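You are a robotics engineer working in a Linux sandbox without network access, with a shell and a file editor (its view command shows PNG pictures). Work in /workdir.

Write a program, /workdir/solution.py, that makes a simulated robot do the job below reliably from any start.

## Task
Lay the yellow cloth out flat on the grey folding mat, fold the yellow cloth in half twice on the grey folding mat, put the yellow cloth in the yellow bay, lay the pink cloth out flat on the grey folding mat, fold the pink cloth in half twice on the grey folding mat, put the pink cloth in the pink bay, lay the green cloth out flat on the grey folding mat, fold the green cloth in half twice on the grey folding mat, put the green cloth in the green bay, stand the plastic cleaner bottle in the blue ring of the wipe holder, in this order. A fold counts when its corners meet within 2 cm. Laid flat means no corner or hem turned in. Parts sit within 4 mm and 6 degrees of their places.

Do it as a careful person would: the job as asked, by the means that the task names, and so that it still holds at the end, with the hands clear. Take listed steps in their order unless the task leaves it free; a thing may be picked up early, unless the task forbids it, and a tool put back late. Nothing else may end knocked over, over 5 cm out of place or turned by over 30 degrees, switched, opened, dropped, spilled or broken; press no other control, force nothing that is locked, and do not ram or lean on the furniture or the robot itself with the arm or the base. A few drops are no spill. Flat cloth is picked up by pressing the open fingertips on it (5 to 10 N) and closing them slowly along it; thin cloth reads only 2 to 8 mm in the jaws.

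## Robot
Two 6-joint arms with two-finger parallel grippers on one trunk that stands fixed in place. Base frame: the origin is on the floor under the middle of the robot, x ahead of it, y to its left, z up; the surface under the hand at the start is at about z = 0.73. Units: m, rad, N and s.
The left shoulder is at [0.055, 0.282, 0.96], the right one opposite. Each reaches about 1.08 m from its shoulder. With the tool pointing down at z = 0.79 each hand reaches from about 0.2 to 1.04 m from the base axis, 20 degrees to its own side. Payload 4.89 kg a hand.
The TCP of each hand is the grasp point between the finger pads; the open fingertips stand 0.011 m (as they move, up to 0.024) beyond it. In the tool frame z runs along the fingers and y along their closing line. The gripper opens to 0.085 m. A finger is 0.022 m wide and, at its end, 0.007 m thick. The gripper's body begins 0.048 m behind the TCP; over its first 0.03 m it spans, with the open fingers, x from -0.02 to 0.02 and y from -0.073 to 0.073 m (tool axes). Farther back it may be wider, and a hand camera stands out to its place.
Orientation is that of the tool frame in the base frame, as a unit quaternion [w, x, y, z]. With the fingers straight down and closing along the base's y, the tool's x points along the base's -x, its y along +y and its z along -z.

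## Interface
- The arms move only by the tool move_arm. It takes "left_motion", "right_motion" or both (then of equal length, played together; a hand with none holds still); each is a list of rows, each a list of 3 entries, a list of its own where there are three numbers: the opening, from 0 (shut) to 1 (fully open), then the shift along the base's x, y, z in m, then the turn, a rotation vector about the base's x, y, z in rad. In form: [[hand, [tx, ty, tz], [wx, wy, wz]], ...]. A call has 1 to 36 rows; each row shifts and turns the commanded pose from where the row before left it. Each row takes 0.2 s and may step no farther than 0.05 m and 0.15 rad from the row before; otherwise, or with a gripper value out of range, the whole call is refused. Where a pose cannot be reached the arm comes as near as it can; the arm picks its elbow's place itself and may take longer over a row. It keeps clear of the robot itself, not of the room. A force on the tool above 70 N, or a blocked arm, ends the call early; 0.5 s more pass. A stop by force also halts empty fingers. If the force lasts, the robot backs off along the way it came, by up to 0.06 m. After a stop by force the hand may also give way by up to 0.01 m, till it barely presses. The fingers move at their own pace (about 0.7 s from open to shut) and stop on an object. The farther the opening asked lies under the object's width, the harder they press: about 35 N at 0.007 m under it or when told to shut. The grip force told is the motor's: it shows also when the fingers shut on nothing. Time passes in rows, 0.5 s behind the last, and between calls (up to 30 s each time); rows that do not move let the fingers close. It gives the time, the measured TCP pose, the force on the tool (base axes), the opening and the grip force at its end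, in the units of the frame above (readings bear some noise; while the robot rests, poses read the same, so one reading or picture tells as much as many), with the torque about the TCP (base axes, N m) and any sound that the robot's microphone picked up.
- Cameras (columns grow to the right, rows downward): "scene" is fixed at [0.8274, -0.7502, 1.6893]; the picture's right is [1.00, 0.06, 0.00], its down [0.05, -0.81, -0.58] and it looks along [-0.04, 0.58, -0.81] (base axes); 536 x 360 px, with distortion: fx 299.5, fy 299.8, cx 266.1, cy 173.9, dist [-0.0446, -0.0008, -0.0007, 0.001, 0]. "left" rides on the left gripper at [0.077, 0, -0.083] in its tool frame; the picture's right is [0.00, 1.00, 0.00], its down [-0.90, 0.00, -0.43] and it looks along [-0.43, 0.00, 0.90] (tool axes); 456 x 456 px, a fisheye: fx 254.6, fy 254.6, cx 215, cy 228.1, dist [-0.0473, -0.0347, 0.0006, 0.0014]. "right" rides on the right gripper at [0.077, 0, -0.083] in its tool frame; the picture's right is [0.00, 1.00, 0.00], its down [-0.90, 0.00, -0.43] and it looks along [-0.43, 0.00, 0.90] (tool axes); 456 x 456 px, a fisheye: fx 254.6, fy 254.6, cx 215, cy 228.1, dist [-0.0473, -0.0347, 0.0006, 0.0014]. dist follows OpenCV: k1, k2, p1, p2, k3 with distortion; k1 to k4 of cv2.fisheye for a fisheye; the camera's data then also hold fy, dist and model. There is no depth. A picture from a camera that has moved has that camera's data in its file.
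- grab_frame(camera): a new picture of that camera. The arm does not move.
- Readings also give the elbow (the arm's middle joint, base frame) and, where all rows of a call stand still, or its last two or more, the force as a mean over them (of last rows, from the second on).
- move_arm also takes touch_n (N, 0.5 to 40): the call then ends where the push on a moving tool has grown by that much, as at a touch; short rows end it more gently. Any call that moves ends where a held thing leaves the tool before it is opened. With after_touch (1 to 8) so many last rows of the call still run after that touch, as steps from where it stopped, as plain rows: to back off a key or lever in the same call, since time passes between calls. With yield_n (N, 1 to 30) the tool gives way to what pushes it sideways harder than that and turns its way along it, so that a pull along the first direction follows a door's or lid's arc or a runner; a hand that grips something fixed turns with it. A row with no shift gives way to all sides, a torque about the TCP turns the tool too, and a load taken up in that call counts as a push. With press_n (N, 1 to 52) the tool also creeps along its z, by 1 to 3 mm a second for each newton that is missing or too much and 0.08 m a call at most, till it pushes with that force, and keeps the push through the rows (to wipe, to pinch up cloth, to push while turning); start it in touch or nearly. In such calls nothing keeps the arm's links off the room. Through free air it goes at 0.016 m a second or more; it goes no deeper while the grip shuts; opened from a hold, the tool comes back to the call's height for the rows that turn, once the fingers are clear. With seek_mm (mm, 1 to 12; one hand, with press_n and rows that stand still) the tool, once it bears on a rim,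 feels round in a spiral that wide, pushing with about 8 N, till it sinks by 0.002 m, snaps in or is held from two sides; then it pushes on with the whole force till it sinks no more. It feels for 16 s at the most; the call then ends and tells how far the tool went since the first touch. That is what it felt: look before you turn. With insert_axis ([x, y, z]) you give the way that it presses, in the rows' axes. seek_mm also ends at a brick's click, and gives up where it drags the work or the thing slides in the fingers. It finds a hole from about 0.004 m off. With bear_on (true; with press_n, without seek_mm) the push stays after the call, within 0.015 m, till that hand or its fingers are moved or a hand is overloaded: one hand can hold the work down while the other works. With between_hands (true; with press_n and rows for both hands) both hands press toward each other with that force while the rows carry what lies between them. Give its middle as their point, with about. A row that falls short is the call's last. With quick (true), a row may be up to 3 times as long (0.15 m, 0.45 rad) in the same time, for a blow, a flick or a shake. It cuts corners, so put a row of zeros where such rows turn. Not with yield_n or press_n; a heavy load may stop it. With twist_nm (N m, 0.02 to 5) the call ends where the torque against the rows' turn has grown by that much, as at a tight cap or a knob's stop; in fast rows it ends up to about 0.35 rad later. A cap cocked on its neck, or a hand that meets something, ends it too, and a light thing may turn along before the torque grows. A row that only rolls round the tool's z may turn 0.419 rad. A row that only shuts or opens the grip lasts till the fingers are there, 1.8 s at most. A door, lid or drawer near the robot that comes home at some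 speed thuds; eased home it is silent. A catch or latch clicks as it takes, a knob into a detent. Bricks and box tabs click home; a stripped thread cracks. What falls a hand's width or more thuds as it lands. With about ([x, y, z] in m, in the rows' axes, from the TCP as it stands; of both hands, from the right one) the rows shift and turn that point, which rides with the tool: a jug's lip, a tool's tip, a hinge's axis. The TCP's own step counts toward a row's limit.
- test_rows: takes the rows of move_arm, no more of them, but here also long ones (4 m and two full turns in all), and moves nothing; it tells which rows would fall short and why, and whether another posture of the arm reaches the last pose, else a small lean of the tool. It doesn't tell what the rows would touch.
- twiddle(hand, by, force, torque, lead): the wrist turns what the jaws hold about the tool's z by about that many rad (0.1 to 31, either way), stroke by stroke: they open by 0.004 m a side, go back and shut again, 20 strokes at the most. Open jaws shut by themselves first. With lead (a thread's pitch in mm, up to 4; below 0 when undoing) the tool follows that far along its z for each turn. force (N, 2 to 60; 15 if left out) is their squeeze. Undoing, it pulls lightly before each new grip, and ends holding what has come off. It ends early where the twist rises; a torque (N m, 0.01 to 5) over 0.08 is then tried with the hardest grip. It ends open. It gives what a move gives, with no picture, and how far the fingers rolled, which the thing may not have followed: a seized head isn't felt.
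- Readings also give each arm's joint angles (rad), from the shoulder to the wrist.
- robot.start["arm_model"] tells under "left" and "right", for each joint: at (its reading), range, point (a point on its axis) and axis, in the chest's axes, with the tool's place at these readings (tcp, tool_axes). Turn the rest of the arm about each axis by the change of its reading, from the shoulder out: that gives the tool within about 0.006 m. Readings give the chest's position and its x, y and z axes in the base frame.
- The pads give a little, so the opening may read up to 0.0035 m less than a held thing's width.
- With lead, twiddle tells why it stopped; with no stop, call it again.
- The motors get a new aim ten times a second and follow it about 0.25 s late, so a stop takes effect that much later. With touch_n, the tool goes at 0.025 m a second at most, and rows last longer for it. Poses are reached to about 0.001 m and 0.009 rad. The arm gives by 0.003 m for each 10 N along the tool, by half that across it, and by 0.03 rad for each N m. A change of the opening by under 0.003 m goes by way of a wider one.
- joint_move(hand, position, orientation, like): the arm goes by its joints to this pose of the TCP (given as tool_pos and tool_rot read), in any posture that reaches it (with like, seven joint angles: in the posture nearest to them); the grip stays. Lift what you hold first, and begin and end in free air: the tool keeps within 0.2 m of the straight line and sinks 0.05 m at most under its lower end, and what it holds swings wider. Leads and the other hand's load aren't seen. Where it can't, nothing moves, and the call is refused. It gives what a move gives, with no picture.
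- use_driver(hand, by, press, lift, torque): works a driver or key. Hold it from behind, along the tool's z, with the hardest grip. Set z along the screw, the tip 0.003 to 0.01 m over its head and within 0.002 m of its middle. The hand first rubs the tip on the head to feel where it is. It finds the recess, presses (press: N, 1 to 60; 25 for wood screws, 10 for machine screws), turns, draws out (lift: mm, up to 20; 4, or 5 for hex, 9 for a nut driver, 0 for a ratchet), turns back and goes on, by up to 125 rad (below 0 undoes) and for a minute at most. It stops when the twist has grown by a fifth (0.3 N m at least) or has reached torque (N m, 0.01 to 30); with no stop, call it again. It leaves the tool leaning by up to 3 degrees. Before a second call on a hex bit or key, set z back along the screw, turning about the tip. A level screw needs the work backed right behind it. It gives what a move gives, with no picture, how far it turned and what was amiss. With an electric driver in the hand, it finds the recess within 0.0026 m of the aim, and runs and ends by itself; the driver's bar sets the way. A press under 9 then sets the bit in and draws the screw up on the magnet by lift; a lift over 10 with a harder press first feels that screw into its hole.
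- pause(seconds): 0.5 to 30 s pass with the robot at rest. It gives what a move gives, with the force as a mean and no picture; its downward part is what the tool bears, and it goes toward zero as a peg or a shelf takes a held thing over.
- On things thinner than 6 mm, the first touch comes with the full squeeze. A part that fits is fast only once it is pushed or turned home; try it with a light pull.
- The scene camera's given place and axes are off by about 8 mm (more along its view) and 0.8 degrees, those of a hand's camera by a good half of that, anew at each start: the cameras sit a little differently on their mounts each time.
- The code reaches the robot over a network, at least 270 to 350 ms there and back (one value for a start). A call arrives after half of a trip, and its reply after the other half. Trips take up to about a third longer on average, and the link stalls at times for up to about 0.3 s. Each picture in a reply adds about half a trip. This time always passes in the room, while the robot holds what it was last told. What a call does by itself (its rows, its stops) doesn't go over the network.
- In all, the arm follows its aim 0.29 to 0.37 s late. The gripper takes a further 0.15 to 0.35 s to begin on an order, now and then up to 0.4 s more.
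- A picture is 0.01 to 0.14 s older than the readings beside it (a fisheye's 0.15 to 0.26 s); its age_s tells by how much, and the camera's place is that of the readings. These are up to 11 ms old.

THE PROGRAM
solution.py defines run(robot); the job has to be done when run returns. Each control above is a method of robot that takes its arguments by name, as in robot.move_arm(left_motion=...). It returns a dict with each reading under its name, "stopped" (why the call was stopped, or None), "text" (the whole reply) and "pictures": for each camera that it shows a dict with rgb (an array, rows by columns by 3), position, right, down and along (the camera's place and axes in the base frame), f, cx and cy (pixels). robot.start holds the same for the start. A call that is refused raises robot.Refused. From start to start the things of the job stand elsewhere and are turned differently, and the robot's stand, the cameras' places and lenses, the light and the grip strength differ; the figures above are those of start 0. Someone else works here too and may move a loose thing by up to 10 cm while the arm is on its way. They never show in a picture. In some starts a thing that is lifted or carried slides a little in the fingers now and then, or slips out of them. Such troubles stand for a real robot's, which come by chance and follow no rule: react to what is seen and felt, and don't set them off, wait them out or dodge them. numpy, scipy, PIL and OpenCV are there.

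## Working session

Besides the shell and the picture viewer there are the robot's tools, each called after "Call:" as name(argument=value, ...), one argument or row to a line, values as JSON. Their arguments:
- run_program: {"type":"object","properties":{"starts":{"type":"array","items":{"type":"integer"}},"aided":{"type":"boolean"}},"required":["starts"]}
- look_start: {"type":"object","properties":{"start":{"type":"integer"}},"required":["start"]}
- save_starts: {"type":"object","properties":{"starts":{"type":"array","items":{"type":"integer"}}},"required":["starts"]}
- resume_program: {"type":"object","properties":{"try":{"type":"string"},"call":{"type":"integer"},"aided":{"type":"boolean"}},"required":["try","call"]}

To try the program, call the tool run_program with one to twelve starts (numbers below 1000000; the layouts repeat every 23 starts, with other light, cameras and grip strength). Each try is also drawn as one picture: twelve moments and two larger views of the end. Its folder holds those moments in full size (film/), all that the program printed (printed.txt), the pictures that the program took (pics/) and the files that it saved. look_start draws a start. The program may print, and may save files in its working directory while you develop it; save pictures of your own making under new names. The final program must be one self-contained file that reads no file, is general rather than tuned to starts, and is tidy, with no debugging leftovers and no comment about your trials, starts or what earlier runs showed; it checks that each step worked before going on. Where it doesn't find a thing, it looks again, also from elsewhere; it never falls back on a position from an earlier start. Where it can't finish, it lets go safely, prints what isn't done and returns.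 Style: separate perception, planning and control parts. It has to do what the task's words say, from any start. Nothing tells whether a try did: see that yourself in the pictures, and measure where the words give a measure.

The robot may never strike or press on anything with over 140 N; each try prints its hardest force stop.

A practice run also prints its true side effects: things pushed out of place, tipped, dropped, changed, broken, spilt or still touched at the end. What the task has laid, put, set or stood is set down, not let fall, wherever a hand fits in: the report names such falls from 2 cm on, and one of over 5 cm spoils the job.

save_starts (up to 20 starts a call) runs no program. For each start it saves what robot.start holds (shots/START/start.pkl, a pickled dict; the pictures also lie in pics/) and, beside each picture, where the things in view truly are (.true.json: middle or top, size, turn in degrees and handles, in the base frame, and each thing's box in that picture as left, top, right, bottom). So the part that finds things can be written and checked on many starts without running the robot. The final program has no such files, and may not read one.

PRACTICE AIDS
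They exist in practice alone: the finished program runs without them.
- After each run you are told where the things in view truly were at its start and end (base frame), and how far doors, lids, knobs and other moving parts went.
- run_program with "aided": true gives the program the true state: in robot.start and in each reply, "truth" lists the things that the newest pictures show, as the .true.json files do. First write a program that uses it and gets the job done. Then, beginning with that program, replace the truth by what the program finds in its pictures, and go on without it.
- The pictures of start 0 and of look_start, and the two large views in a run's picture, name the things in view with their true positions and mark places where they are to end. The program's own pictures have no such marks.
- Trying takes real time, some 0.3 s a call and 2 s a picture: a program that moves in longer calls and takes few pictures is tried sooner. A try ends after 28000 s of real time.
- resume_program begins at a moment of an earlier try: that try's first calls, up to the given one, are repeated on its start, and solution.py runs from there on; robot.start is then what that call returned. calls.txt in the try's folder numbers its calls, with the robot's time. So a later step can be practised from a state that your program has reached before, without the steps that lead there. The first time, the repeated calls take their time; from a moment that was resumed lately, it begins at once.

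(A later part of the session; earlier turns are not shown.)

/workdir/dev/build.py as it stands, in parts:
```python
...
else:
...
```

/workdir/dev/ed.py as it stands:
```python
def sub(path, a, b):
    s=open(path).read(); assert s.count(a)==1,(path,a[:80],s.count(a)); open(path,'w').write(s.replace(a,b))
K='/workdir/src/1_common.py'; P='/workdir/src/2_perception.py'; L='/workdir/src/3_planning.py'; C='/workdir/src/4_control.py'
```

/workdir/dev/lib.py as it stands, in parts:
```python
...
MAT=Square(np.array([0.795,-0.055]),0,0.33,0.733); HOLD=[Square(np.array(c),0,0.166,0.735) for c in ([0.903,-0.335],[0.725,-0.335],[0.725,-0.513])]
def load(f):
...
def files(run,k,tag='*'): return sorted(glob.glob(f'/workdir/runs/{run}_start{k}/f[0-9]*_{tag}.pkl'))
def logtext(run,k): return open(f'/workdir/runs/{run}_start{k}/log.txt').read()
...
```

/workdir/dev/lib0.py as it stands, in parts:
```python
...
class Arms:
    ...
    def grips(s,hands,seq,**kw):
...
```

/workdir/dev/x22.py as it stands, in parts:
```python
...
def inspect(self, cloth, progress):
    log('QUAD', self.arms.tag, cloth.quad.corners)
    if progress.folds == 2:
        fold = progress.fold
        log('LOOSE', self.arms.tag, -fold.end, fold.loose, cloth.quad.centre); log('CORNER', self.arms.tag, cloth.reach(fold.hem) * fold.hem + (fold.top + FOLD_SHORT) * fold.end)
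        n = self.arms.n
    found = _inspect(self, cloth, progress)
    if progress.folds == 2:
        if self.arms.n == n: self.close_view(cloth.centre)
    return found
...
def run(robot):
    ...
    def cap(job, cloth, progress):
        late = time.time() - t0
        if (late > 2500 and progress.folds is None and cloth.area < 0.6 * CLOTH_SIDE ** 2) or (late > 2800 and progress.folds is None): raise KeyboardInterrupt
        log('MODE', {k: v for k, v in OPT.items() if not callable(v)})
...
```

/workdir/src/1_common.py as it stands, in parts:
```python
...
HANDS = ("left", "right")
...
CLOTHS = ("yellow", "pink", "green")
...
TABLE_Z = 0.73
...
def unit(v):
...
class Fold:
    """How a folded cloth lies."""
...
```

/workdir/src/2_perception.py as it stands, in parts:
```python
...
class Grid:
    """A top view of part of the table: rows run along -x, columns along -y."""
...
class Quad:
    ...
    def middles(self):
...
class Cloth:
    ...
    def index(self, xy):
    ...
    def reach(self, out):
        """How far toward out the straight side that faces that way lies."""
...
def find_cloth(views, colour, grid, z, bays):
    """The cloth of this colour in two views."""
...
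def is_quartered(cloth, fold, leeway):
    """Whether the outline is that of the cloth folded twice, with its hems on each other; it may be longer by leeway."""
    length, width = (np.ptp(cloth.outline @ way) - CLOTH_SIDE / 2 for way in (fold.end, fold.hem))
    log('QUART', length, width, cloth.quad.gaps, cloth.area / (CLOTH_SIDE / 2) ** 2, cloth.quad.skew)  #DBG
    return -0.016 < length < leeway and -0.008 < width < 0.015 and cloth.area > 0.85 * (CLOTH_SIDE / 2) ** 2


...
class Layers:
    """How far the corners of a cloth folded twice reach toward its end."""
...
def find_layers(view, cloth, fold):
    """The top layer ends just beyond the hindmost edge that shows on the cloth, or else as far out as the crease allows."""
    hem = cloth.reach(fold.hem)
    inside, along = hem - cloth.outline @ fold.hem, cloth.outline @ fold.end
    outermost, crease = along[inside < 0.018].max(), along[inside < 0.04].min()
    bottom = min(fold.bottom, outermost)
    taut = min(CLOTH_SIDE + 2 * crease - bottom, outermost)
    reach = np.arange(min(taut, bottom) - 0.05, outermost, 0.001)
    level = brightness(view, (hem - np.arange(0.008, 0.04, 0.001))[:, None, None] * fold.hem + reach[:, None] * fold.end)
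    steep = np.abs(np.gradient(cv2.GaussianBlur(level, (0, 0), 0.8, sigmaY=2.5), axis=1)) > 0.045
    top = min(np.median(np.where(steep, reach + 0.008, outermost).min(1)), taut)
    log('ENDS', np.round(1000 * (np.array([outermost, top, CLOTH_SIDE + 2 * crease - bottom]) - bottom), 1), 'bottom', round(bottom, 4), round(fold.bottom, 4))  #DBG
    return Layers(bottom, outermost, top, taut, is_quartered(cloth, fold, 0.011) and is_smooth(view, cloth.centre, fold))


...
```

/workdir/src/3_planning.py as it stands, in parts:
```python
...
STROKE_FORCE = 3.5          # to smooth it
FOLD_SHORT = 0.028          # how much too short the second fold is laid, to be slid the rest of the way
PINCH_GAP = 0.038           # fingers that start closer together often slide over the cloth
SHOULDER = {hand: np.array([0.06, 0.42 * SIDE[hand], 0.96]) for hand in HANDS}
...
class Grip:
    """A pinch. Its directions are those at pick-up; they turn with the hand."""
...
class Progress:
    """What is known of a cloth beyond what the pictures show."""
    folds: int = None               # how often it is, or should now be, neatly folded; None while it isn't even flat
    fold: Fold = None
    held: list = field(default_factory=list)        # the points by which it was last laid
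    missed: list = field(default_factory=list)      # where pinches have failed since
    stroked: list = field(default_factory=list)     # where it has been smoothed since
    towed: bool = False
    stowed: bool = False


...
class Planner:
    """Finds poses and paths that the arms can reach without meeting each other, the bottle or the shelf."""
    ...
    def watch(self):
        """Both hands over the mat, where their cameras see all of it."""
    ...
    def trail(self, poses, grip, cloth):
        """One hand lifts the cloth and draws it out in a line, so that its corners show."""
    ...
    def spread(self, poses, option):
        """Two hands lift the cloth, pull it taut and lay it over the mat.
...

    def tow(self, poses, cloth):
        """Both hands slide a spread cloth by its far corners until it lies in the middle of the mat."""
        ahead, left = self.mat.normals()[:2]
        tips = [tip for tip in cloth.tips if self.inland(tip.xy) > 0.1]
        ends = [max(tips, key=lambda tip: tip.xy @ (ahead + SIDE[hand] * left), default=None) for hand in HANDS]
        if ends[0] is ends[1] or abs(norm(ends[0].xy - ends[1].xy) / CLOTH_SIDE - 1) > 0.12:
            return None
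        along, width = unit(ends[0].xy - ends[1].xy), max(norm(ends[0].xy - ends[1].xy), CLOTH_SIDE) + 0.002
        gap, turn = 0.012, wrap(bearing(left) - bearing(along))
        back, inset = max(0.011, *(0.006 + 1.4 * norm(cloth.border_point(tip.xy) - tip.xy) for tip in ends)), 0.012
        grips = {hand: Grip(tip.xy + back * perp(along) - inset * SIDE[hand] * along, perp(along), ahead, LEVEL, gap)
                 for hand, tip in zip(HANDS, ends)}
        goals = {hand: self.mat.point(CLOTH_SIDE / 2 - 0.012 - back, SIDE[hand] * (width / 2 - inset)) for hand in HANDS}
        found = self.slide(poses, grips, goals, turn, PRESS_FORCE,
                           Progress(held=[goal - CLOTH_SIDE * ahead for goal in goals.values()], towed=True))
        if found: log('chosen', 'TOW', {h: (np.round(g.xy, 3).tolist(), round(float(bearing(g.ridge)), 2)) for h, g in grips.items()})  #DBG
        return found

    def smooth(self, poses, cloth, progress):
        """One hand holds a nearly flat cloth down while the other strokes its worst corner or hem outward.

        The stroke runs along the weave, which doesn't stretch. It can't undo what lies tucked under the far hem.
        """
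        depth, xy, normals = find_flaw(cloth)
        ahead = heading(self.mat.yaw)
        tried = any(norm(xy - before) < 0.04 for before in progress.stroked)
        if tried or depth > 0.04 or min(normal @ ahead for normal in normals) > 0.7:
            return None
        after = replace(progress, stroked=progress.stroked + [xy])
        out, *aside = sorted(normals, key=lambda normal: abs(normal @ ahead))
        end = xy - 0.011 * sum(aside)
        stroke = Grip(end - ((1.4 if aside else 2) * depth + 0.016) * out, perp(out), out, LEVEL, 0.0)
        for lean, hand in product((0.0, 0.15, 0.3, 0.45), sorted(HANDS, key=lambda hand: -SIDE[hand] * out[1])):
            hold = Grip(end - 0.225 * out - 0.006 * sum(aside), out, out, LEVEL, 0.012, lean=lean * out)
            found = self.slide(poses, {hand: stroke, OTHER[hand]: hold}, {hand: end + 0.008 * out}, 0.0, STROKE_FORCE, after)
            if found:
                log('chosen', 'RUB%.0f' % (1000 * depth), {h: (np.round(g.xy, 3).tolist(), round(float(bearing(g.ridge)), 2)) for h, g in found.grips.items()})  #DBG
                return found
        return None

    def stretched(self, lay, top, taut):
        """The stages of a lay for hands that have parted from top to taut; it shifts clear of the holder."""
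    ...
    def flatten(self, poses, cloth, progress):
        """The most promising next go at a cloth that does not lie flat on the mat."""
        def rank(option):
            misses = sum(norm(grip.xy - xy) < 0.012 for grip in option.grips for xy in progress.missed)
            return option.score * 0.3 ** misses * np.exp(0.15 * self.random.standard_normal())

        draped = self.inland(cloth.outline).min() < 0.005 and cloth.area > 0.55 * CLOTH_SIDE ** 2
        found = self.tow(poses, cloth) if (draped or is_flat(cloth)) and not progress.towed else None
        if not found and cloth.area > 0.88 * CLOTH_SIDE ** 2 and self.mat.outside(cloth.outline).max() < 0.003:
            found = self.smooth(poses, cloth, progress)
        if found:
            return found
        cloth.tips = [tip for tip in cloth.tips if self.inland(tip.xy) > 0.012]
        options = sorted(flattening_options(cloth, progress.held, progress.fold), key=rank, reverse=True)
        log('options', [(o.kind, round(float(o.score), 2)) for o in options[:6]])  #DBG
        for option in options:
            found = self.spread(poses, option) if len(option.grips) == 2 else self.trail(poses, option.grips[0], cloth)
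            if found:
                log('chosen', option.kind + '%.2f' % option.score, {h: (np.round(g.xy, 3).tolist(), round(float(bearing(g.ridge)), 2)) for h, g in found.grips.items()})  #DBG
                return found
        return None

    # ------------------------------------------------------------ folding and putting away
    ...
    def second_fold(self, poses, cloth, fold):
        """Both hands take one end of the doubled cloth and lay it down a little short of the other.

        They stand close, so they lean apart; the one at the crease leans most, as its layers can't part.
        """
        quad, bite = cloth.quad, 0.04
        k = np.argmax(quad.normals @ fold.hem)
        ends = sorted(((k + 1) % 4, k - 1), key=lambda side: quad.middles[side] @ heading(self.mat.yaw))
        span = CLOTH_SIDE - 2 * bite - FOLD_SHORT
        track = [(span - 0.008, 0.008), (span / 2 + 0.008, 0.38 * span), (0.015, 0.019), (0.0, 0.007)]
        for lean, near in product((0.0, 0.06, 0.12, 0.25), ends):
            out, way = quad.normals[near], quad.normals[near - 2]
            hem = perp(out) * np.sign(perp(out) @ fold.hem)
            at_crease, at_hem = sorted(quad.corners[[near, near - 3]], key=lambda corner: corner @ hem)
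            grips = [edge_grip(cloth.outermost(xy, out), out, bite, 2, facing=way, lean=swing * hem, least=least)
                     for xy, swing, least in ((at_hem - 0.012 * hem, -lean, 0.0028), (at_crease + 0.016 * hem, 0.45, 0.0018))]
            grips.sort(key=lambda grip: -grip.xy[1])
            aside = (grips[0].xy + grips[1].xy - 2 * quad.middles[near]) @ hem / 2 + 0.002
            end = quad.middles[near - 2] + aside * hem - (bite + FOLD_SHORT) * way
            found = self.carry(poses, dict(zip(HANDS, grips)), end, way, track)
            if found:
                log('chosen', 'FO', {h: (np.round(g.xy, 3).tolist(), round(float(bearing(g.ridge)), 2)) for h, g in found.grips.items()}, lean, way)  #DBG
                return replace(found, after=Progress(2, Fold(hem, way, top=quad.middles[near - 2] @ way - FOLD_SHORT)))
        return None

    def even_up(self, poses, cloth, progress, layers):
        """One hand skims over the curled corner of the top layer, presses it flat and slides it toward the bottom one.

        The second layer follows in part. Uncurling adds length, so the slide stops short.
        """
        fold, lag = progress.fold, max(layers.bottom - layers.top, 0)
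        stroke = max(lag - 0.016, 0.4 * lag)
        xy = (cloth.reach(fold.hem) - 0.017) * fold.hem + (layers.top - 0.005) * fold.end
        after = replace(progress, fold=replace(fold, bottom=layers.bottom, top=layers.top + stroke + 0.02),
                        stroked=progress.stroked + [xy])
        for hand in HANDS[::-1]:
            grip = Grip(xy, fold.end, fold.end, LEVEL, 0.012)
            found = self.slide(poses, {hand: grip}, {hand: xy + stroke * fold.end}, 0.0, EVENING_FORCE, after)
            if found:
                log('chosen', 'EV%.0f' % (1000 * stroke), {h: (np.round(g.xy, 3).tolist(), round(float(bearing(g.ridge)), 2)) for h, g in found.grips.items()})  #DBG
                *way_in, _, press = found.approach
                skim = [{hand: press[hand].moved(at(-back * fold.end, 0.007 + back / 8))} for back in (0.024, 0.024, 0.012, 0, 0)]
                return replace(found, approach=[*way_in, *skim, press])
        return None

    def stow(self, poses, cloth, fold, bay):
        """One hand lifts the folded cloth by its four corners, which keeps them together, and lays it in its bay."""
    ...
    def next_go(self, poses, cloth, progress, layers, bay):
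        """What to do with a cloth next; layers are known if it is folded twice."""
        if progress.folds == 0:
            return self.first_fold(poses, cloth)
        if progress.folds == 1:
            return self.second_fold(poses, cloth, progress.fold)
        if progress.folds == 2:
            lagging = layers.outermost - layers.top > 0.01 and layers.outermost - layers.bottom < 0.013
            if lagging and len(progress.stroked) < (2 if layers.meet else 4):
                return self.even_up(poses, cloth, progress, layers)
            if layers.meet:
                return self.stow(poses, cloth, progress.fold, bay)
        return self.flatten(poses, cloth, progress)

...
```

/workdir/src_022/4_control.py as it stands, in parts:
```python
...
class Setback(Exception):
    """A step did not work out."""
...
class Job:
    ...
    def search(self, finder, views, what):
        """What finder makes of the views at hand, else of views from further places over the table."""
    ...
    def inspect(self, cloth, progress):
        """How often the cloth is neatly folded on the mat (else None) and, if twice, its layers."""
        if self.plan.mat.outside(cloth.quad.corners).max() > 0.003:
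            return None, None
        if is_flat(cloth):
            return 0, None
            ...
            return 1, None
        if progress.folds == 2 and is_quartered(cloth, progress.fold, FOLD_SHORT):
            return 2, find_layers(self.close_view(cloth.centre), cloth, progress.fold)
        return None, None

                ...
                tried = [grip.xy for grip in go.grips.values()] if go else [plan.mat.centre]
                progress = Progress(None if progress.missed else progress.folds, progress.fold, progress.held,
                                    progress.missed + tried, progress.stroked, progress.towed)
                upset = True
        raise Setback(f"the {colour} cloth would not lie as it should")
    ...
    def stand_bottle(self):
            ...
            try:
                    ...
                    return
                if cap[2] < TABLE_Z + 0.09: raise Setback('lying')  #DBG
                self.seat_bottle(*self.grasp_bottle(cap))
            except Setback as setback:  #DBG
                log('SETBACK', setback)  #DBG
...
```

```bash
cd /workdir; python3 - <<'E'
exec(open('/workdir/dev/ed.py').read())
sub(P,"np.arange(0.008, 0.04, 0.001))[:, None, None] * fold.hem + reach","np.arange(0.008, 0.035, 0.001))[:, None, None] * fold.hem + reach")
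sub(L,"FOLD_SHORT = 0.028          # how much too short the second fold is laid, to be slid the rest of the way\n",
"FOLD_SHORT = 0.014          # how much too short the second fold is laid, to be slid the rest of the way\nEVEN = 0.013                # corners this close count as together, which leaves a margin for what can't be seen\n")
sub(L,"Fold(hem, way, top=quad.middles[near - 2] @ way - FOLD_SHORT)","Fold(hem, way, quad.middles[near - 2] @ way - 0.003)")
s=open(L).read()
a=s.index('        The second layer follows in part.'); b=s.index('        for hand in HANDS[::-1]:\n            grip = Grip(xy, fold.end')
s=s[:a]+'''        The layers between follow in part, so slides are kept short. The first one also allows for the uncurling.
        """
        fold, lag = progress.fold, layers.bottom - layers.top
        stroke = lag if progress.stroked else max(min(lag, layers.bottom - layers.taut + 0.006), 0.003)
        stroke = np.clip(stroke, -0.02, 0.022)
        xy = (cloth.reach(fold.hem) - 0.017) * fold.hem + (min(layers.top, layers.bottom) - 0.005) * fold.end
        after = replace(progress, fold=replace(fold, bottom=layers.bottom), stroked=progress.stroked + [xy])
'''+s[b:]
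a=s.index('            lagging = layers.outermost'); b=s.index('        return self.flatten(poses, cloth, progress)')
s=s[:a]+'''            nearer, farther = sorted(layers.outermost - end for end in (layers.top, layers.bottom))
            even = layers.neat and farther < EVEN
            slides = 1 if even else 4 if nearer < EVEN else 0
            if len(progress.stroked) < slides and abs(layers.top - layers.bottom) > (0.008 if even else 0.002):
                return self.even_up(poses, cloth, progress, layers)
            if even:
                return self.stow(poses, cloth, progress.fold, bay)
'''+s[b:]
open(L,'w').write(s)
sub(L,"    towed: bool = False\n","    drapes: int = 0                                 # how often in a row it has been draped\n    towed: bool = False\n")
sub(L,"for goal in goals.values()], towed=True))","for goal in goals.values()], drapes=drapes, towed=True))")
sub(L,"    def tow(self, poses, cloth):","    def tow(self, poses, cloth, drapes):")
sub(L,"self.tow(poses, cloth) if (draped","self.tow(poses, cloth, progress.drapes) if (draped")
sub(L,'''        for option in options:
            found = self.spread(poses, option) if len(option.grips) == 2 else self.trail(poses, option.grips[0], cloth)
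            if found:
''','''        for option in options:
            if len(option.grips) == 1:
                found, drapes = self.trail(poses, option.grips[0], cloth), 0
            elif progress.drapes < 3:       # a hem that is turned in all along outlasts any number of drapes
                found, drapes = self.spread(poses, option), progress.drapes + option.square
            if found:
''')
sub(L,"""for h, g in found.grips.items()})  #DBG
                return found
        return None

    # ------------------------------------------------------------ folding""","""for h, g in found.grips.items()})  #DBG
                return replace(found, after=Progress(drapes=drapes))
        return None

    # ------------------------------------------------------------ folding""")
sub(C,"is_quartered(cloth, progress.fold, FOLD_SHORT)","is_quartered(cloth, progress.fold, 0.026)")
sub(C,"""                progress = Progress(None if progress.missed else progress.folds, progress.fold, progress.held,
                                    progress.missed + tried, progress.stroked, progress.towed)
""","""                progress = replace(progress, folds=None if progress.missed else progress.folds,
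                                   missed=progress.missed + tried, stowed=False)
""")
sub(C,"""                if cap[2] < TABLE_Z + 0.09: raise Setback('lying')  #DBG
""","""                if cap[2] < TABLE_Z + 0.09:
                    break
""")
sub(P,"return -0.016 < length < leeway","return -0.018 < length < leeway")
E
sed -n '/def stand_bottle/,/^def run/p' src/4_control.py; grep -n "CAP_HEIGHT =" src/*.py; sed -n '/def next_go/,/the bottle/p' src/3_planning.py
```

```text
    def stand_bottle(self):
        """Stands the bottle in its ring and looks whether it is there."""
        arms = self.arms
        arms.tag = 'bottle'  #DBG
        for _ in range(BOTTLE_GOES):
            try:
                cap = self.see_cap()
                if norm(cap[:2] - self.ring.centre) < 0.01 and abs(cap[2] - CAP_HEIGHT - HOLDER_FLOOR_Z) < 0.012:
                    return
                if cap[2] < TABLE_Z + 0.09:
                    break
                self.seat_bottle(*self.grasp_bottle(cap))
            except Setback as setback:  #DBG
                log('SETBACK', setback)  #DBG
#FINAL            except Setback:
                if arms.poses["right"].gap == 0 and arms.gap("right") > BOTTLE_WIDTH / 2:
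                    self.lower_bottle()
                self.free_bottle()
        raise Setback("the bottle would not stand in its ring")

    def let_go(self):
        """Leaves the hands empty and away from the work, as far as the robot still can."""
        with suppress(Setback):
            self.recover()
        with suppress(Setback):
            self.go({hand: self.plan.park(hand) for hand in HANDS})


def run(robot):
src/1_common.py:35:CAP_HEIGHT = 0.122          # of the cap's middle over the bottle's foot
    def next_go(self, poses, cloth, progress, layers, bay):
        """What to do with a cloth next; layers are known if it is folded twice."""
        if progress.folds == 0:
            return self.first_fold(poses, cloth)
        if progress.folds == 1:
            return self.second_fold(poses, cloth, progress.fold)
        if progress.folds == 2:
            nearer, farther = sorted(layers.outermost - end for end in (layers.top, layers.bottom))
            even = layers.neat and farther < EVEN
            slides = 1 if even else 4 if nearer < EVEN else 0
            if len(progress.stroked) < slides and abs(layers.top - layers.bottom) > (0.008 if even else 0.002):
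                return self.even_up(poses, cloth, progress, layers)
            if even:
                return self.stow(poses, cloth, progress.fold, bay)
        return self.flatten(poses, cloth, progress)

    # ------------------------------------------------------------ the bottle
```

```bash
cd /workdir; python3 - <<'E'
exec(open('/workdir/dev/ed.py').read())
sub(L,"slides = 1 if even else 4 if nearer < EVEN else 0","slides = 2 if even else 4 if nearer < EVEN else 1")
sub(L,"stroke = lag if progress.stroked else","stroke = lag if progress.stroked or lag < 0 else")
sub(C,"""                if cap[2] < TABLE_Z + 0.09:
""","""                if cap[2] < TABLE_Z + 0.09:     # it lies on its side
""")
s=open('/workdir/dev/x22.py').read().replace("(fold.top + FOLD_SHORT)","fold.bottom").replace("late > 2500","late > 2050").replace("late > 2800","late > 2350")
open('/workdir/dev/x23.py','w').write(s)
E
python3 dev/build.py dev/x23.py; cat dev/mock.py | head -70; (timeout 200 python3 dev/mock.py 3 | grep -v NEAR | tail -30)
```

```text
1999 lines
"""Kinematic stand-in for the robot: checks row limits and reach, draws a flat world. For smoke tests only."""
import sys, os, pickle, json, runpy, tempfile, shutil
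import numpy as np, cv2
from scipy.spatial.transform import Rotation as R
B=runpy.run_path('/workdir/dev/base.py')
class Refused(Exception): pass
COL={'pink':(190,100,130),'green':(60,140,80),'yellow':(190,160,40)}
sq=lambda c,h:np.array(c)+np.array(h)*np.array([[1,1],[1,-1],[-1,-1],[-1,1]])
BAY={'yellow':[0.903,-0.335],'pink':[0.725,-0.335],'green':[0.725,-0.513]}
PILE={'yellow':[0.74,0.22],'pink':[0.97,0.2],'green':[0.814,0.395]}
KITE=np.array([[0.745,-0.2],[0.82,0.06],[0.75,0.14],[0.68,0.07]])
def rot(P,a):
    c=P.mean(0); return c+(P-c)@np.array([[np.cos(a),np.sin(a)],[-np.sin(a),np.cos(a)]])
SEQ=[None,KITE,np.array([[0.88,-0.18],[0.85,0.06],[0.72,0.12],[0.63,-0.1]]),sq([0.687,-0.055],[0.098,0.128]),sq([0.785,-0.055],0.128),rot(sq([0.79,-0.055],[0.065,0.128]),1.02),rot(sq([0.8445,-0.0885],0.065),1.02),"bay"]
class Mock:
    Refused=Refused
    def __init__(s,k=0):
        s.start=pickle.load(open(f'/workdir/shots/{k}/start.pkl','rb'))
        T={t['name']:t for t in json.load(open(f'/workdir/shots/{k}/pics/000_scene.true.json'))['things']}
        s.bottle=np.array([*T['plastic cleaner bottle']['centre'][:2],0.73]); s.inhand=None
        s.p={h:np.array(s.start[h+'_tool_pos']) for h in B['HANDS']}
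        s.R={h:R.from_quat(np.roll(s.start[h+'_tool_rot'],-1)) for h in B['HANDS']}
        s.g={h:1 for h in B['HANDS']}; s.t=0; s.stage={c:0 for c in COL}; s.held=None
        s.G=B['Grid']([0.9,0],np.array([0.5,0.8]),0.001); s.draw()
    def shape(s,c):
        P=SEQ[min(s.stage[c],7)]
        return np.array(PILE[c])+0.075*np.array([[1,0.1],[0,-1],[-1,0],[0.1,1]]) if P is None else sq(BAY[c],0.062) if isinstance(P,str) else P
    def cur(s): return next((c for c in ('yellow','pink','green') if s.stage[c]<7),'green')
    def draw(s):
        w=np.full(s.G.shape+(3,),85,np.uint8)
        def poly(P,c): cv2.fillPoly(w,[np.round(s.G.px(np.array(P))).astype(np.int32)],c)
        poly(sq([0.291,0],[0.3,0.8]),(110,105,95)); poly(sq([0.795,-0.055],0.165),(175,175,172)); poly(sq([0.814,-0.424],0.184),(200,200,200))
        for c,p in BAY.items(): poly(sq(p,0.083),COL[c]); poly(sq(p,0.068),(200,200,200))
        for c in COL: poly(s.shape(c),COL[c])
        s.w=w
    def reply(s,stopped=None,**kw):
        r=dict(stopped=stopped,text='',time_s=round(s.t,1),pictures={})
        for h in s.p:
            r[h+'_tool_pos']=s.p[h].tolist(); r[h+'_tool_rot']=np.roll(s.R[h].as_quat(),1).tolist()
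            r[h+'_ft_force']=r[h+'_mean force']=[0,0,6.0 if 'press_n' in kw else 0]; r[h+'_moment']=[0,0,0]
            r[h+'_finger_gap']=max(s.g[h]*0.085,0.049 if s.inhand is not None and h=='right' else 0.0038); r[h+'_finger_force']=30*(s.g[h]==0)
        return r
    def move_arm(s,left_motion=None,right_motion=None,**kw):
        M={h:m for h,m in (('left',left_motion),('right',right_motion)) if m is not None}
        assert len({len(m) for m in M.values()})==1
        json.dumps([M,kw]); n=len(next(iter(M.values()))); assert 1<=n<=36
        worst={h:1 for h in M}; near=1; stopped=None
        for i in range(n):
            for h,m in M.items():
                g,d,w=m[i]; assert 0<=g<=1 and np.linalg.norm(d)<=0.05 and np.linalg.norm(w)<=0.15,(m[i])
                if 'touch_n' in kw and len(M)==2: d=np.array(d)*0.2; stopped='as much as was asked'
                s.p[h]=s.p[h]+d; s.R[h]=R.from_rotvec(w)*s.R[h]
                if s.inhand is not None and h=='right':
                    s.bottle=s.p[h]+s.inhand
                    if s.bottle[2]<0.735 and 'touch_n' in kw: s.p[h][2]+=0.735-s.bottle[2]; s.bottle[2]=0.735; stopped='as much as was asked'
                    if g>0.6: s.inhand=None
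                elif h=='right' and g<0.55<s.g[h] and np.linalg.norm(s.p[h][:2]-s.bottle[:2])<0.02: s.inhand=s.bottle-s.p[h]
                elif g==0 and s.g[h]>0: s.held=s.cur()
                elif g>0 and s.g[h]==0 and s.held: s.stage[s.held]+=(s.stage[s.held]!=6 or s.p[h][1]<-0.23); s.held=None; s.draw()
                s.g[h]=g; worst[h]=min(worst[h],B['reach_margin'](h,s.p[h],s.R[h]))
            near=min(near,np.linalg.norm(s.p['left']-s.p['right']))
        s.t+=0.2*n+1.2
        if 'press_n' in kw and len(M)==2 and all(np.linalg.norm(np.sum([r[1] for r in m],0))>0.07 for m in M.values()):
            c=s.cur(); s.stage[c]+=1; s.draw()
        for h in M:
            if worst[h]<0.001: print('t',round(s.t,1),'REACH',h,round(worst[h],3),s.p[h].round(3))
        if near<0.14: print('t',round(s.t,1),'NEAR',near)
        return s.reply(stopped,**kw)
    def pause(s,seconds): s.t+=seconds; return s.reply()
    def grab_frame(s,camera):
t 554 {'pink': np.int64(7), 'green': np.int64(7), 'yellow': np.int64(7)} [ 1.048 -0.154  0.73 ]
```

```bash
cd /workdir; cat > dev/t23.py <<'E'
exec(open('/workdir/dev/lib.py').read())
def log(*a):
    if a[0]=='chosen': print('   ',a[1])
T=logtext('022',133); tag='y8'
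m=re.search(r"LOOSE y8 (\[.*?\]) (\[.*?\]) (\[.*?\])",T); end=-np.array(eval(m.group(1))); loose=np.array(eval(m.group(2))); c=np.array(eval(m.group(3))); hem=unit(loose*2**.5-end)
cloth=find_cloth([load(f) for f in files('022',133,'*t_'+tag)[:2]],'yellow',Grid(c,0.25,0.001),0.733,dict(zip(CLOTHS,HOLD)))
p=Planner(); p.mat=MAT; p.brink=0.204; p.bays=dict(zip(CLOTHS,HOLD)); p.cap=np.array([1.048,-0.154,0.852])
b=0.8357
for o,t,ta,neat,n in ((22,18,25,0,1),(10,10,12,1,1),(0,-40,-10,1,0),(15,-20,20,0,0),(15,-20,20,0,1),(3,-3,0,1,1),(0,-16,-5,1,2)):
    print(o,t,ta,neat,n); go=p.next_go(p.watch(),cloth,Progress(2,Fold(hem,end,b),stroked=[c]*n),Layers(b,b+o/1e3,b+t/1e3,b+ta/1e3,neat),HOLD[0])
m=re.search(r"SEE y17 .*?centre (\[.*?\])",logtext('022',137)); c=np.array(eval(m.group(1)))
for d in (2,3):
    cloth=find_cloth([load(f) for f in files('022',137,'*t_y17')[:2]],'yellow',Grid(c,0.25,0.001),0.733,dict(zip(CLOTHS,HOLD)))
    print(p.next_go(p.watch(),cloth,Progress(drapes=d),None,HOLD[0]).after.drapes)
E
python3 dev/t23.py; cp -r src src_023
```

```text
22 18 25 0 1
    EV-18
10 10 12 1 1
    EV-10
0 -40 -10 1 0
    EV16
15 -20 20 0 0
    EV3
15 -20 20 0 1
    T0.06
3 -3 0 1 1
    ST
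0 -16 -5 1 2
    EV16
    P2_V0.61
3
    T0.03
0
```

Call:
run_program(
  starts=[143,144,145,146,147,148,149,150,151,152,153,154],
)

```text
start 143: the program ran to its end; ended at 753 s after 292 calls; force stops 0; side effects: none; picture: runs/023_start143/film.png
truly, at the start (base frame, m): yellow cloth middle [0.764, 0.237, 0.749]; grey folding mat top [0.795, -0.055, 0.733], turned -90.0 degrees; yellow bay top [0.903, -0.335, 0.735], turned -90.0 degrees; pink cloth middle [0.93, 0.23, 0.752]; pink bay top [0.725, -0.335, 0.735], turned -90.0 degrees; green cloth middle [0.814, 0.395, 0.746]; green bay top [0.725, -0.513, 0.735], turned -90.0 degrees; plastic cleaner bottle middle [1.033, -0.081, 0.804], turned -171.0 degrees; sample cup middle [0.88, 0.65, 1.13], turned 180.0 degrees
truly, at the end (base frame, m): yellow cloth middle [0.894, -0.336, 0.74]; grey folding mat top [0.795, -0.055, 0.733], turned -90.0 degrees; yellow bay top [0.903, -0.335, 0.735], turned -90.0 degrees; pink cloth middle [0.93, 0.23, 0.752]; pink bay top [0.725, -0.335, 0.735], turned -90.0 degrees; green cloth middle [0.724, -0.51, 0.741]; green bay top [0.725, -0.513, 0.735], turned -90.0 degrees; plastic cleaner bottle middle [1.033, -0.081, 0.804], turned -171.0 degrees; sample cup middle [0.88, 0.65, 1.13], turned 180.0 degrees; sample cup middle [0.97, 0.64, 1.13], turned 180.0 degrees; sample cup middle [1.06, 0.65, 1.13], turned 180.0 degrees
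time cap

start 144: the program ran to its end; ended at 618 s after 237 calls; force stops 0; side effects: none; picture: runs/023_start144/film.png
truly, at the start (base frame, m): yellow cloth middle [0.764, 0.237, 0.749]; grey folding mat top [0.795, -0.055, 0.733], turned -90.0 degrees; yellow bay top [0.903, -0.335, 0.735], turned -90.0 degrees; pink cloth middle [0.958, 0.182, 0.748]; pink bay top [0.725, -0.335, 0.735], turned -90.0 degrees; green cloth middle [0.814, 0.395, 0.746]; green bay top [0.725, -0.513, 0.735], turned -90.0 degrees; plastic cleaner bottle middle [1.066, -0.302, 0.804], turned -122.0 degrees; sample cup middle [0.88, 0.65, 1.13], turned 180.0 degrees; sample cup middle [0.97, 0.64, 1.13], turned 180.0 degrees
truly, at the end (base frame, m): yellow cloth middle [0.907, -0.336, 0.741]; grey folding mat top [0.795, -0.055, 0.733], turned -90.0 degrees; yellow bay top [0.903, -0.335, 0.735], turned -90.0 degrees; pink cloth middle [0.82, -0.126, 0.749]; pink bay top [0.725, -0.335, 0.735], turned -90.0 degrees; green cloth middle [0.722, -0.513, 0.742]; green bay top [0.725, -0.513, 0.735], turned -90.0 degrees; plastic cleaner bottle middle [1.066, -0.302, 0.804], turned -122.0 degrees
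time cap

start 145: the program ran to its end; ended at 642 s after 260 calls; force stops 0; side effects: none; picture: runs/023_start145/film.png
truly, at the start (base frame, m): yellow cloth middle [0.764, 0.237, 0.749]; grey folding mat top [0.795, -0.055, 0.733], turned -90.0 degrees; yellow bay top [0.903, -0.335, 0.735], turned -90.0 degrees; pink cloth middle [0.997, 0.22, 0.746]; pink bay top [0.725, -0.335, 0.735], turned -90.0 degrees; green cloth middle [0.814, 0.395, 0.746]; green bay top [0.725, -0.513, 0.735], turned -90.0 degrees; plastic cleaner bottle middle [1.047, -0.223, 0.804], turned -159.0 degrees; sample cup middle [0.88, 0.65, 1.13], turned 180.0 degrees; sample cup middle [0.97, 0.64, 1.13], turned 180.0 degrees
truly, at the end (base frame, m): yellow cloth middle [0.764, 0.236, 0.749]; grey folding mat top [0.795, -0.055, 0.733], turned -90.0 degrees; yellow bay top [0.903, -0.335, 0.735], turned -90.0 degrees; pink cloth middle [0.997, 0.22, 0.746]; pink bay top [0.725, -0.335, 0.735], turned -90.0 degrees; green cloth middle [0.722, -0.509, 0.742]; green bay top [0.725, -0.513, 0.735], turned -90.0 degrees; plastic cleaner bottle middle [1.047, -0.223, 0.804], turned -159.0 degrees; sample cup middle [0.88, 0.65, 1.13], turned 180.0 degrees; sample cup middle [0.97, 0.64, 1.13], turned 180.0 degrees
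time cap

start 146: the program ran to its end; ended at 689 s after 267 calls; force stops 0; side effects: none; picture: runs/023_start146/film.png
truly, at the start (base frame, m): yellow cloth middle [0.764, 0.237, 0.749]; grey folding mat top [0.795, -0.055, 0.733], turned -90.0 degrees; yellow bay top [0.903, -0.335, 0.735], turned -90.0 degrees; pink cloth middle [0.963, 0.195, 0.75]; pink bay top [0.725, -0.335, 0.735], turned -90.0 degrees; green cloth middle [0.814, 0.395, 0.746]; green bay top [0.725, -0.513, 0.735], turned -90.0 degrees; plastic cleaner bottle middle [1.075, -0.225, 0.804], turned 47.0 degrees
truly, at the end (base frame, m): yellow cloth middle [0.906, -0.329, 0.741]; grey folding mat top [0.795, -0.055, 0.733], turned -90.0 degrees; yellow bay top [0.903, -0.335, 0.735], turned -90.0 degrees; pink cloth middle [0.963, 0.195, 0.75]; pink bay top [0.725, -0.335, 0.735], turned -90.0 degrees; green cloth middle [0.725, -0.517, 0.741]; green bay top [0.725, -0.513, 0.735], turned -90.0 degrees; plastic cleaner bottle middle [1.075, -0.225, 0.804], turned 47.0 degrees; sample cup middle [0.97, 0.64, 1.13], turned 180.0 degrees; sample cup middle [1.06, 0.65, 1.13], turned 180.0 degrees; sample cup middle [1.15, 0.64, 1.13], turned 180.0 degrees
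time cap

start 147: the program ran to its end; ended at 695 s after 283 calls; force stops 0; side effects: none; picture: runs/023_start147/film.png
truly, at the start (base frame, m): yellow cloth middle [0.764, 0.237, 0.749]; grey folding mat top [0.795, -0.055, 0.733], turned -90.0 degrees; yellow bay top [0.903, -0.335, 0.735], turned -90.0 degrees; pink cloth middle [0.961, 0.199, 0.75]; pink bay top [0.725, -0.335, 0.735], turned -90.0 degrees; green cloth middle [0.814, 0.395, 0.746]; green bay top [0.725, -0.513, 0.735], turned -90.0 degrees; plastic cleaner bottle middle [1.048, -0.27, 0.804], turned -96.0 degrees; sample cup middle [0.88, 0.65, 1.13], turned 180.0 degrees
truly, at the end (base frame, m): yellow cloth middle [0.905, -0.34, 0.742]; grey folding mat top [0.795, -0.055, 0.733], turned -90.0 degrees; yellow bay top [0.903, -0.335, 0.735], turned -90.0 degrees; pink cloth middle [0.961, 0.199, 0.75]; pink bay top [0.725, -0.335, 0.735], turned -90.0 degrees; green cloth middle [0.725, -0.516, 0.741]; green bay top [0.725, -0.513, 0.735], turned -90.0 degrees; plastic cleaner bottle middle [1.048, -0.27, 0.804], turned -96.0 degrees; sample cup middle [0.97, 0.64, 1.13], turned 180.0 degrees; sample cup middle [1.06, 0.65, 1.13], turned 180.0 degrees
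time cap

start 148: the program ran to its end; ended at 597 s after 229 calls; force stops 1, the hardest at 70 N; side effects: none; picture: runs/023_start148/film.png
truly, at the start (base frame, m): yellow cloth middle [0.764, 0.237, 0.749]; grey folding mat top [0.795, -0.055, 0.733], turned -90.0 degrees; yellow bay top [0.903, -0.335, 0.735], turned -90.0 degrees; pink cloth middle [0.945, 0.173, 0.745]; pink bay top [0.725, -0.335, 0.735], turned -90.0 degrees; green cloth middle [0.814, 0.395, 0.746]; green bay top [0.725, -0.513, 0.735], turned -90.0 degrees; plastic cleaner bottle middle [1.031, -0.02, 0.804], turned 36.0 degrees
truly, at the end (base frame, m): yellow cloth middle [0.718, 0.002, 0.743]; grey folding mat top [0.795, -0.055, 0.733], turned -90.0 degrees; yellow bay top [0.903, -0.335, 0.735], turned -90.0 degrees; pink cloth middle [0.945, 0.173, 0.745]; pink bay top [0.725, -0.335, 0.735], turned -90.0 degrees; green cloth middle [0.814, 0.395, 0.746]; green bay top [0.725, -0.513, 0.735], turned -90.0 degrees; plastic cleaner bottle middle [1.031, -0.02, 0.804], turned 36.0 degrees
time cap

start 149: the program ran to its end; ended at 701 s after 269 calls; force stops 0; side effects: none; picture: runs/023_start149/film.png
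truly, at the start (base frame, m): yellow cloth middle [0.764, 0.237, 0.749]; grey folding mat top [0.795, -0.055, 0.733], turned -90.0 degrees; yellow bay top [0.903, -0.335, 0.735], turned -90.0 degrees; pink cloth middle [0.969, 0.185, 0.751]; pink bay top [0.725, -0.335, 0.735], turned -90.0 degrees; green cloth middle [0.814, 0.395, 0.746]; green bay top [0.725, -0.513, 0.735], turned -90.0 degrees; plastic cleaner bottle middle [1.068, -0.187, 0.804], turned -11.0 degrees
truly, at the end (base frame, m): yellow cloth middle [0.743, -0.043, 0.743]; grey folding mat top [0.795, -0.055, 0.733], turned -90.0 degrees; yellow bay top [0.903, -0.335, 0.735], turned -90.0 degrees; pink cloth middle [0.969, 0.185, 0.751]; pink bay top [0.725, -0.335, 0.735], turned -90.0 degrees; green cloth middle [0.731, -0.511, 0.742]; green bay top [0.725, -0.513, 0.735], turned -90.0 degrees; plastic cleaner bottle middle [1.068, -0.187, 0.804], turned -11.0 degrees
time cap

start 150: the program ran to its end; ended at 676 s after 251 calls; force stops 0; side effects: none; picture: runs/023_start150/film.png
truly, at the start (base frame, m): yellow cloth middle [0.764, 0.237, 0.749]; grey folding mat top [0.795, -0.055, 0.733], turned -90.0 degrees; yellow bay top [0.903, -0.335, 0.735], turned -90.0 degrees; pink cloth middle [0.929, 0.192, 0.747]; pink bay top [0.725, -0.335, 0.735], turned -90.0 degrees; green cloth middle [0.814, 0.395, 0.746]; green bay top [0.725, -0.513, 0.735], turned -90.0 degrees; plastic cleaner bottle middle [1.094, -0.24, 0.804], turned 31.0 degrees
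truly, at the end (base frame, m): yellow cloth middle [0.764, 0.236, 0.749]; grey folding mat top [0.795, -0.055, 0.733], turned -90.0 degrees; yellow bay top [0.903, -0.335, 0.735], turned -90.0 degrees; pink cloth middle [0.728, -0.326, 0.741]; pink bay top [0.725, -0.335, 0.735], turned -90.0 degrees; green cloth middle [0.774, -0.053, 0.735]; green bay top [0.725, -0.513, 0.735], turned -90.0 degrees; plastic cleaner bottle middle [1.094, -0.24, 0.804], turned 31.0 degrees
time cap

start 151: the program ran to its end; ended at 722 s after 275 calls; force stops 0; side effects: none; picture: runs/023_start151/film.png
truly, at the start (base frame, m): yellow cloth middle [0.763, 0.237, 0.749]; grey folding mat top [0.795, -0.055, 0.733], turned -90.0 degrees; yellow bay top [0.903, -0.335, 0.735], turned -90.0 degrees; pink cloth middle [0.954, 0.206, 0.748]; pink bay top [0.725, -0.335, 0.735], turned -90.0 degrees; green cloth middle [0.813, 0.396, 0.746]; green bay top [0.725, -0.513, 0.735], turned -90.0 degrees; plastic cleaner bottle middle [1.056, -0.203, 0.804], turned -110.0 degrees
truly, at the end (base frame, m): yellow cloth middle [0.898, -0.33, 0.742]; grey folding mat top [0.795, -0.055, 0.733], turned -90.0 degrees; yellow bay top [0.903, -0.335, 0.735], turned -90.0 degrees; pink cloth middle [0.954, 0.206, 0.748]; pink bay top [0.725, -0.335, 0.735], turned -90.0 degrees; green cloth middle [0.813, 0.396, 0.746]; green bay top [0.725, -0.513, 0.735], turned -90.0 degrees; plastic cleaner bottle middle [1.056, -0.203, 0.804], turned -110.0 degrees; sample cup middle [0.97, 0.64, 1.13], turned -180.0 degrees; sample cup middle [1.06, 0.65, 1.13], turned -180.0 degrees; sample cup middle [1.15, 0.64, 1.13], turned -180.0 degrees
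time cap

start 152: the program ran to its end; ended at 624 s after 240 calls; force stops 0; side effects: none; picture: runs/023_start152/film.png
truly, at the start (base frame, m): yellow cloth middle [0.764, 0.237, 0.749]; grey folding mat top [0.795, -0.055, 0.733], turned -90.0 degrees; yellow bay top [0.903, -0.335, 0.735], turned -90.0 degrees; pink cloth middle [0.952, 0.2, 0.752]; pink bay top [0.725, -0.335, 0.735], turned -90.0 degrees; green cloth middle [0.814, 0.395, 0.746]; green bay top [0.725, -0.513, 0.735], turned -90.0 degrees; plastic cleaner bottle middle [1.057, -0.088, 0.804], turned -114.0 degrees; sample cup middle [0.88, 0.65, 1.13], turned 180.0 degrees
truly, at the end (base frame, m): yellow cloth middle [0.773, 0.24, 0.744]; grey folding mat top [0.795, -0.055, 0.733], turned -90.0 degrees; yellow bay top [0.903, -0.335, 0.735], turned -90.0 degrees; pink cloth middle [0.725, -0.331, 0.741]; pink bay top [0.725, -0.335, 0.735], turned -90.0 degrees; green cloth middle [0.73, -0.51, 0.741]; green bay top [0.725, -0.513, 0.735], turned -90.0 degrees; plastic cleaner bottle middle [1.057, -0.088, 0.804], turned -114.0 degrees; sample cup middle [0.88, 0.65, 1.13], turned 180.0 degrees; sample cup middle [0.97, 0.64, 1.13], turned 180.0 degrees
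time cap

start 153: the program ran to its end; ended at 695 s after 255 calls; force stops 0; side effects: none; picture: runs/023_start153/film.png
truly, at the start (base frame, m): yellow cloth middle [0.726, 0.2, 0.743]; grey folding mat top [0.795, -0.055, 0.733], turned -90.0 degrees; yellow bay top [0.903, -0.335, 0.735], turned -90.0 degrees; pink cloth middle [0.964, 0.201, 0.75]; pink bay top [0.725, -0.335, 0.735], turned -90.0 degrees; green cloth middle [0.814, 0.395, 0.746]; green bay top [0.725, -0.513, 0.735], turned -90.0 degrees; plastic cleaner bottle middle [1.064, -0.291, 0.804], turned 104.0 degrees
truly, at the end (base frame, m): yellow cloth middle [0.726, 0.2, 0.743]; grey folding mat top [0.795, -0.055, 0.733], turned -90.0 degrees; yellow bay top [0.903, -0.335, 0.735], turned -90.0 degrees; pink cloth middle [0.725, -0.329, 0.742]; pink bay top [0.725, -0.335, 0.735], turned -90.0 degrees; green cloth middle [0.814, 0.395, 0.746]; green bay top [0.725, -0.513, 0.735], turned -90.0 degrees; plastic cleaner bottle middle [1.064, -0.291, 0.804], turned 104.0 degrees; sample cup middle [0.88, 0.65, 1.13], turned 180.0 degrees; sample cup middle [0.97, 0.64, 1.13], turned 180.0 degrees; sample cup middle [1.06, 0.65, 1.13], turned 180.0 degrees
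time cap

start 154: the program ran to its end; ended at 598 s after 242 calls; force stops 0; side effects: none; picture: runs/023_start154/film.png
truly, at the start (base frame, m): yellow cloth middle [0.764, 0.237, 0.749]; grey folding mat top [0.795, -0.055, 0.733], turned -90.0 degrees; yellow bay top [0.903, -0.335, 0.735], turned -90.0 degrees; pink cloth middle [0.977, 0.212, 0.748]; pink bay top [0.725, -0.335, 0.735], turned -90.0 degrees; green cloth middle [0.814, 0.395, 0.746]; green bay top [0.725, -0.513, 0.735], turned -90.0 degrees; plastic cleaner bottle middle [1.058, -0.107, 0.804], turned -168.0 degrees; sample cup middle [0.88, 0.65, 1.13], turned 180.0 degrees; sample cup middle [0.97, 0.64, 1.13], turned 180.0 degrees
truly, at the end (base frame, m): yellow cloth middle [0.906, -0.331, 0.741]; grey folding mat top [0.795, -0.055, 0.733], turned -90.0 degrees; yellow bay top [0.903, -0.335, 0.735], turned -90.0 degrees; pink cloth middle [0.977, 0.212, 0.748]; pink bay top [0.725, -0.335, 0.735], turned -90.0 degrees; green cloth middle [0.735, -0.512, 0.741]; green bay top [0.725, -0.513, 0.735], turned -90.0 degrees; plastic cleaner bottle middle [1.058, -0.107, 0.804], turned -168.0 degrees; sample cup middle [0.88, 0.65, 1.13], turned 180.0 degrees; sample cup middle [0.97, 0.64, 1.13], turned 180.0 degrees; sample cup middle [1.06, 0.65, 1.13], turned 180.0 degrees
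time cap
```

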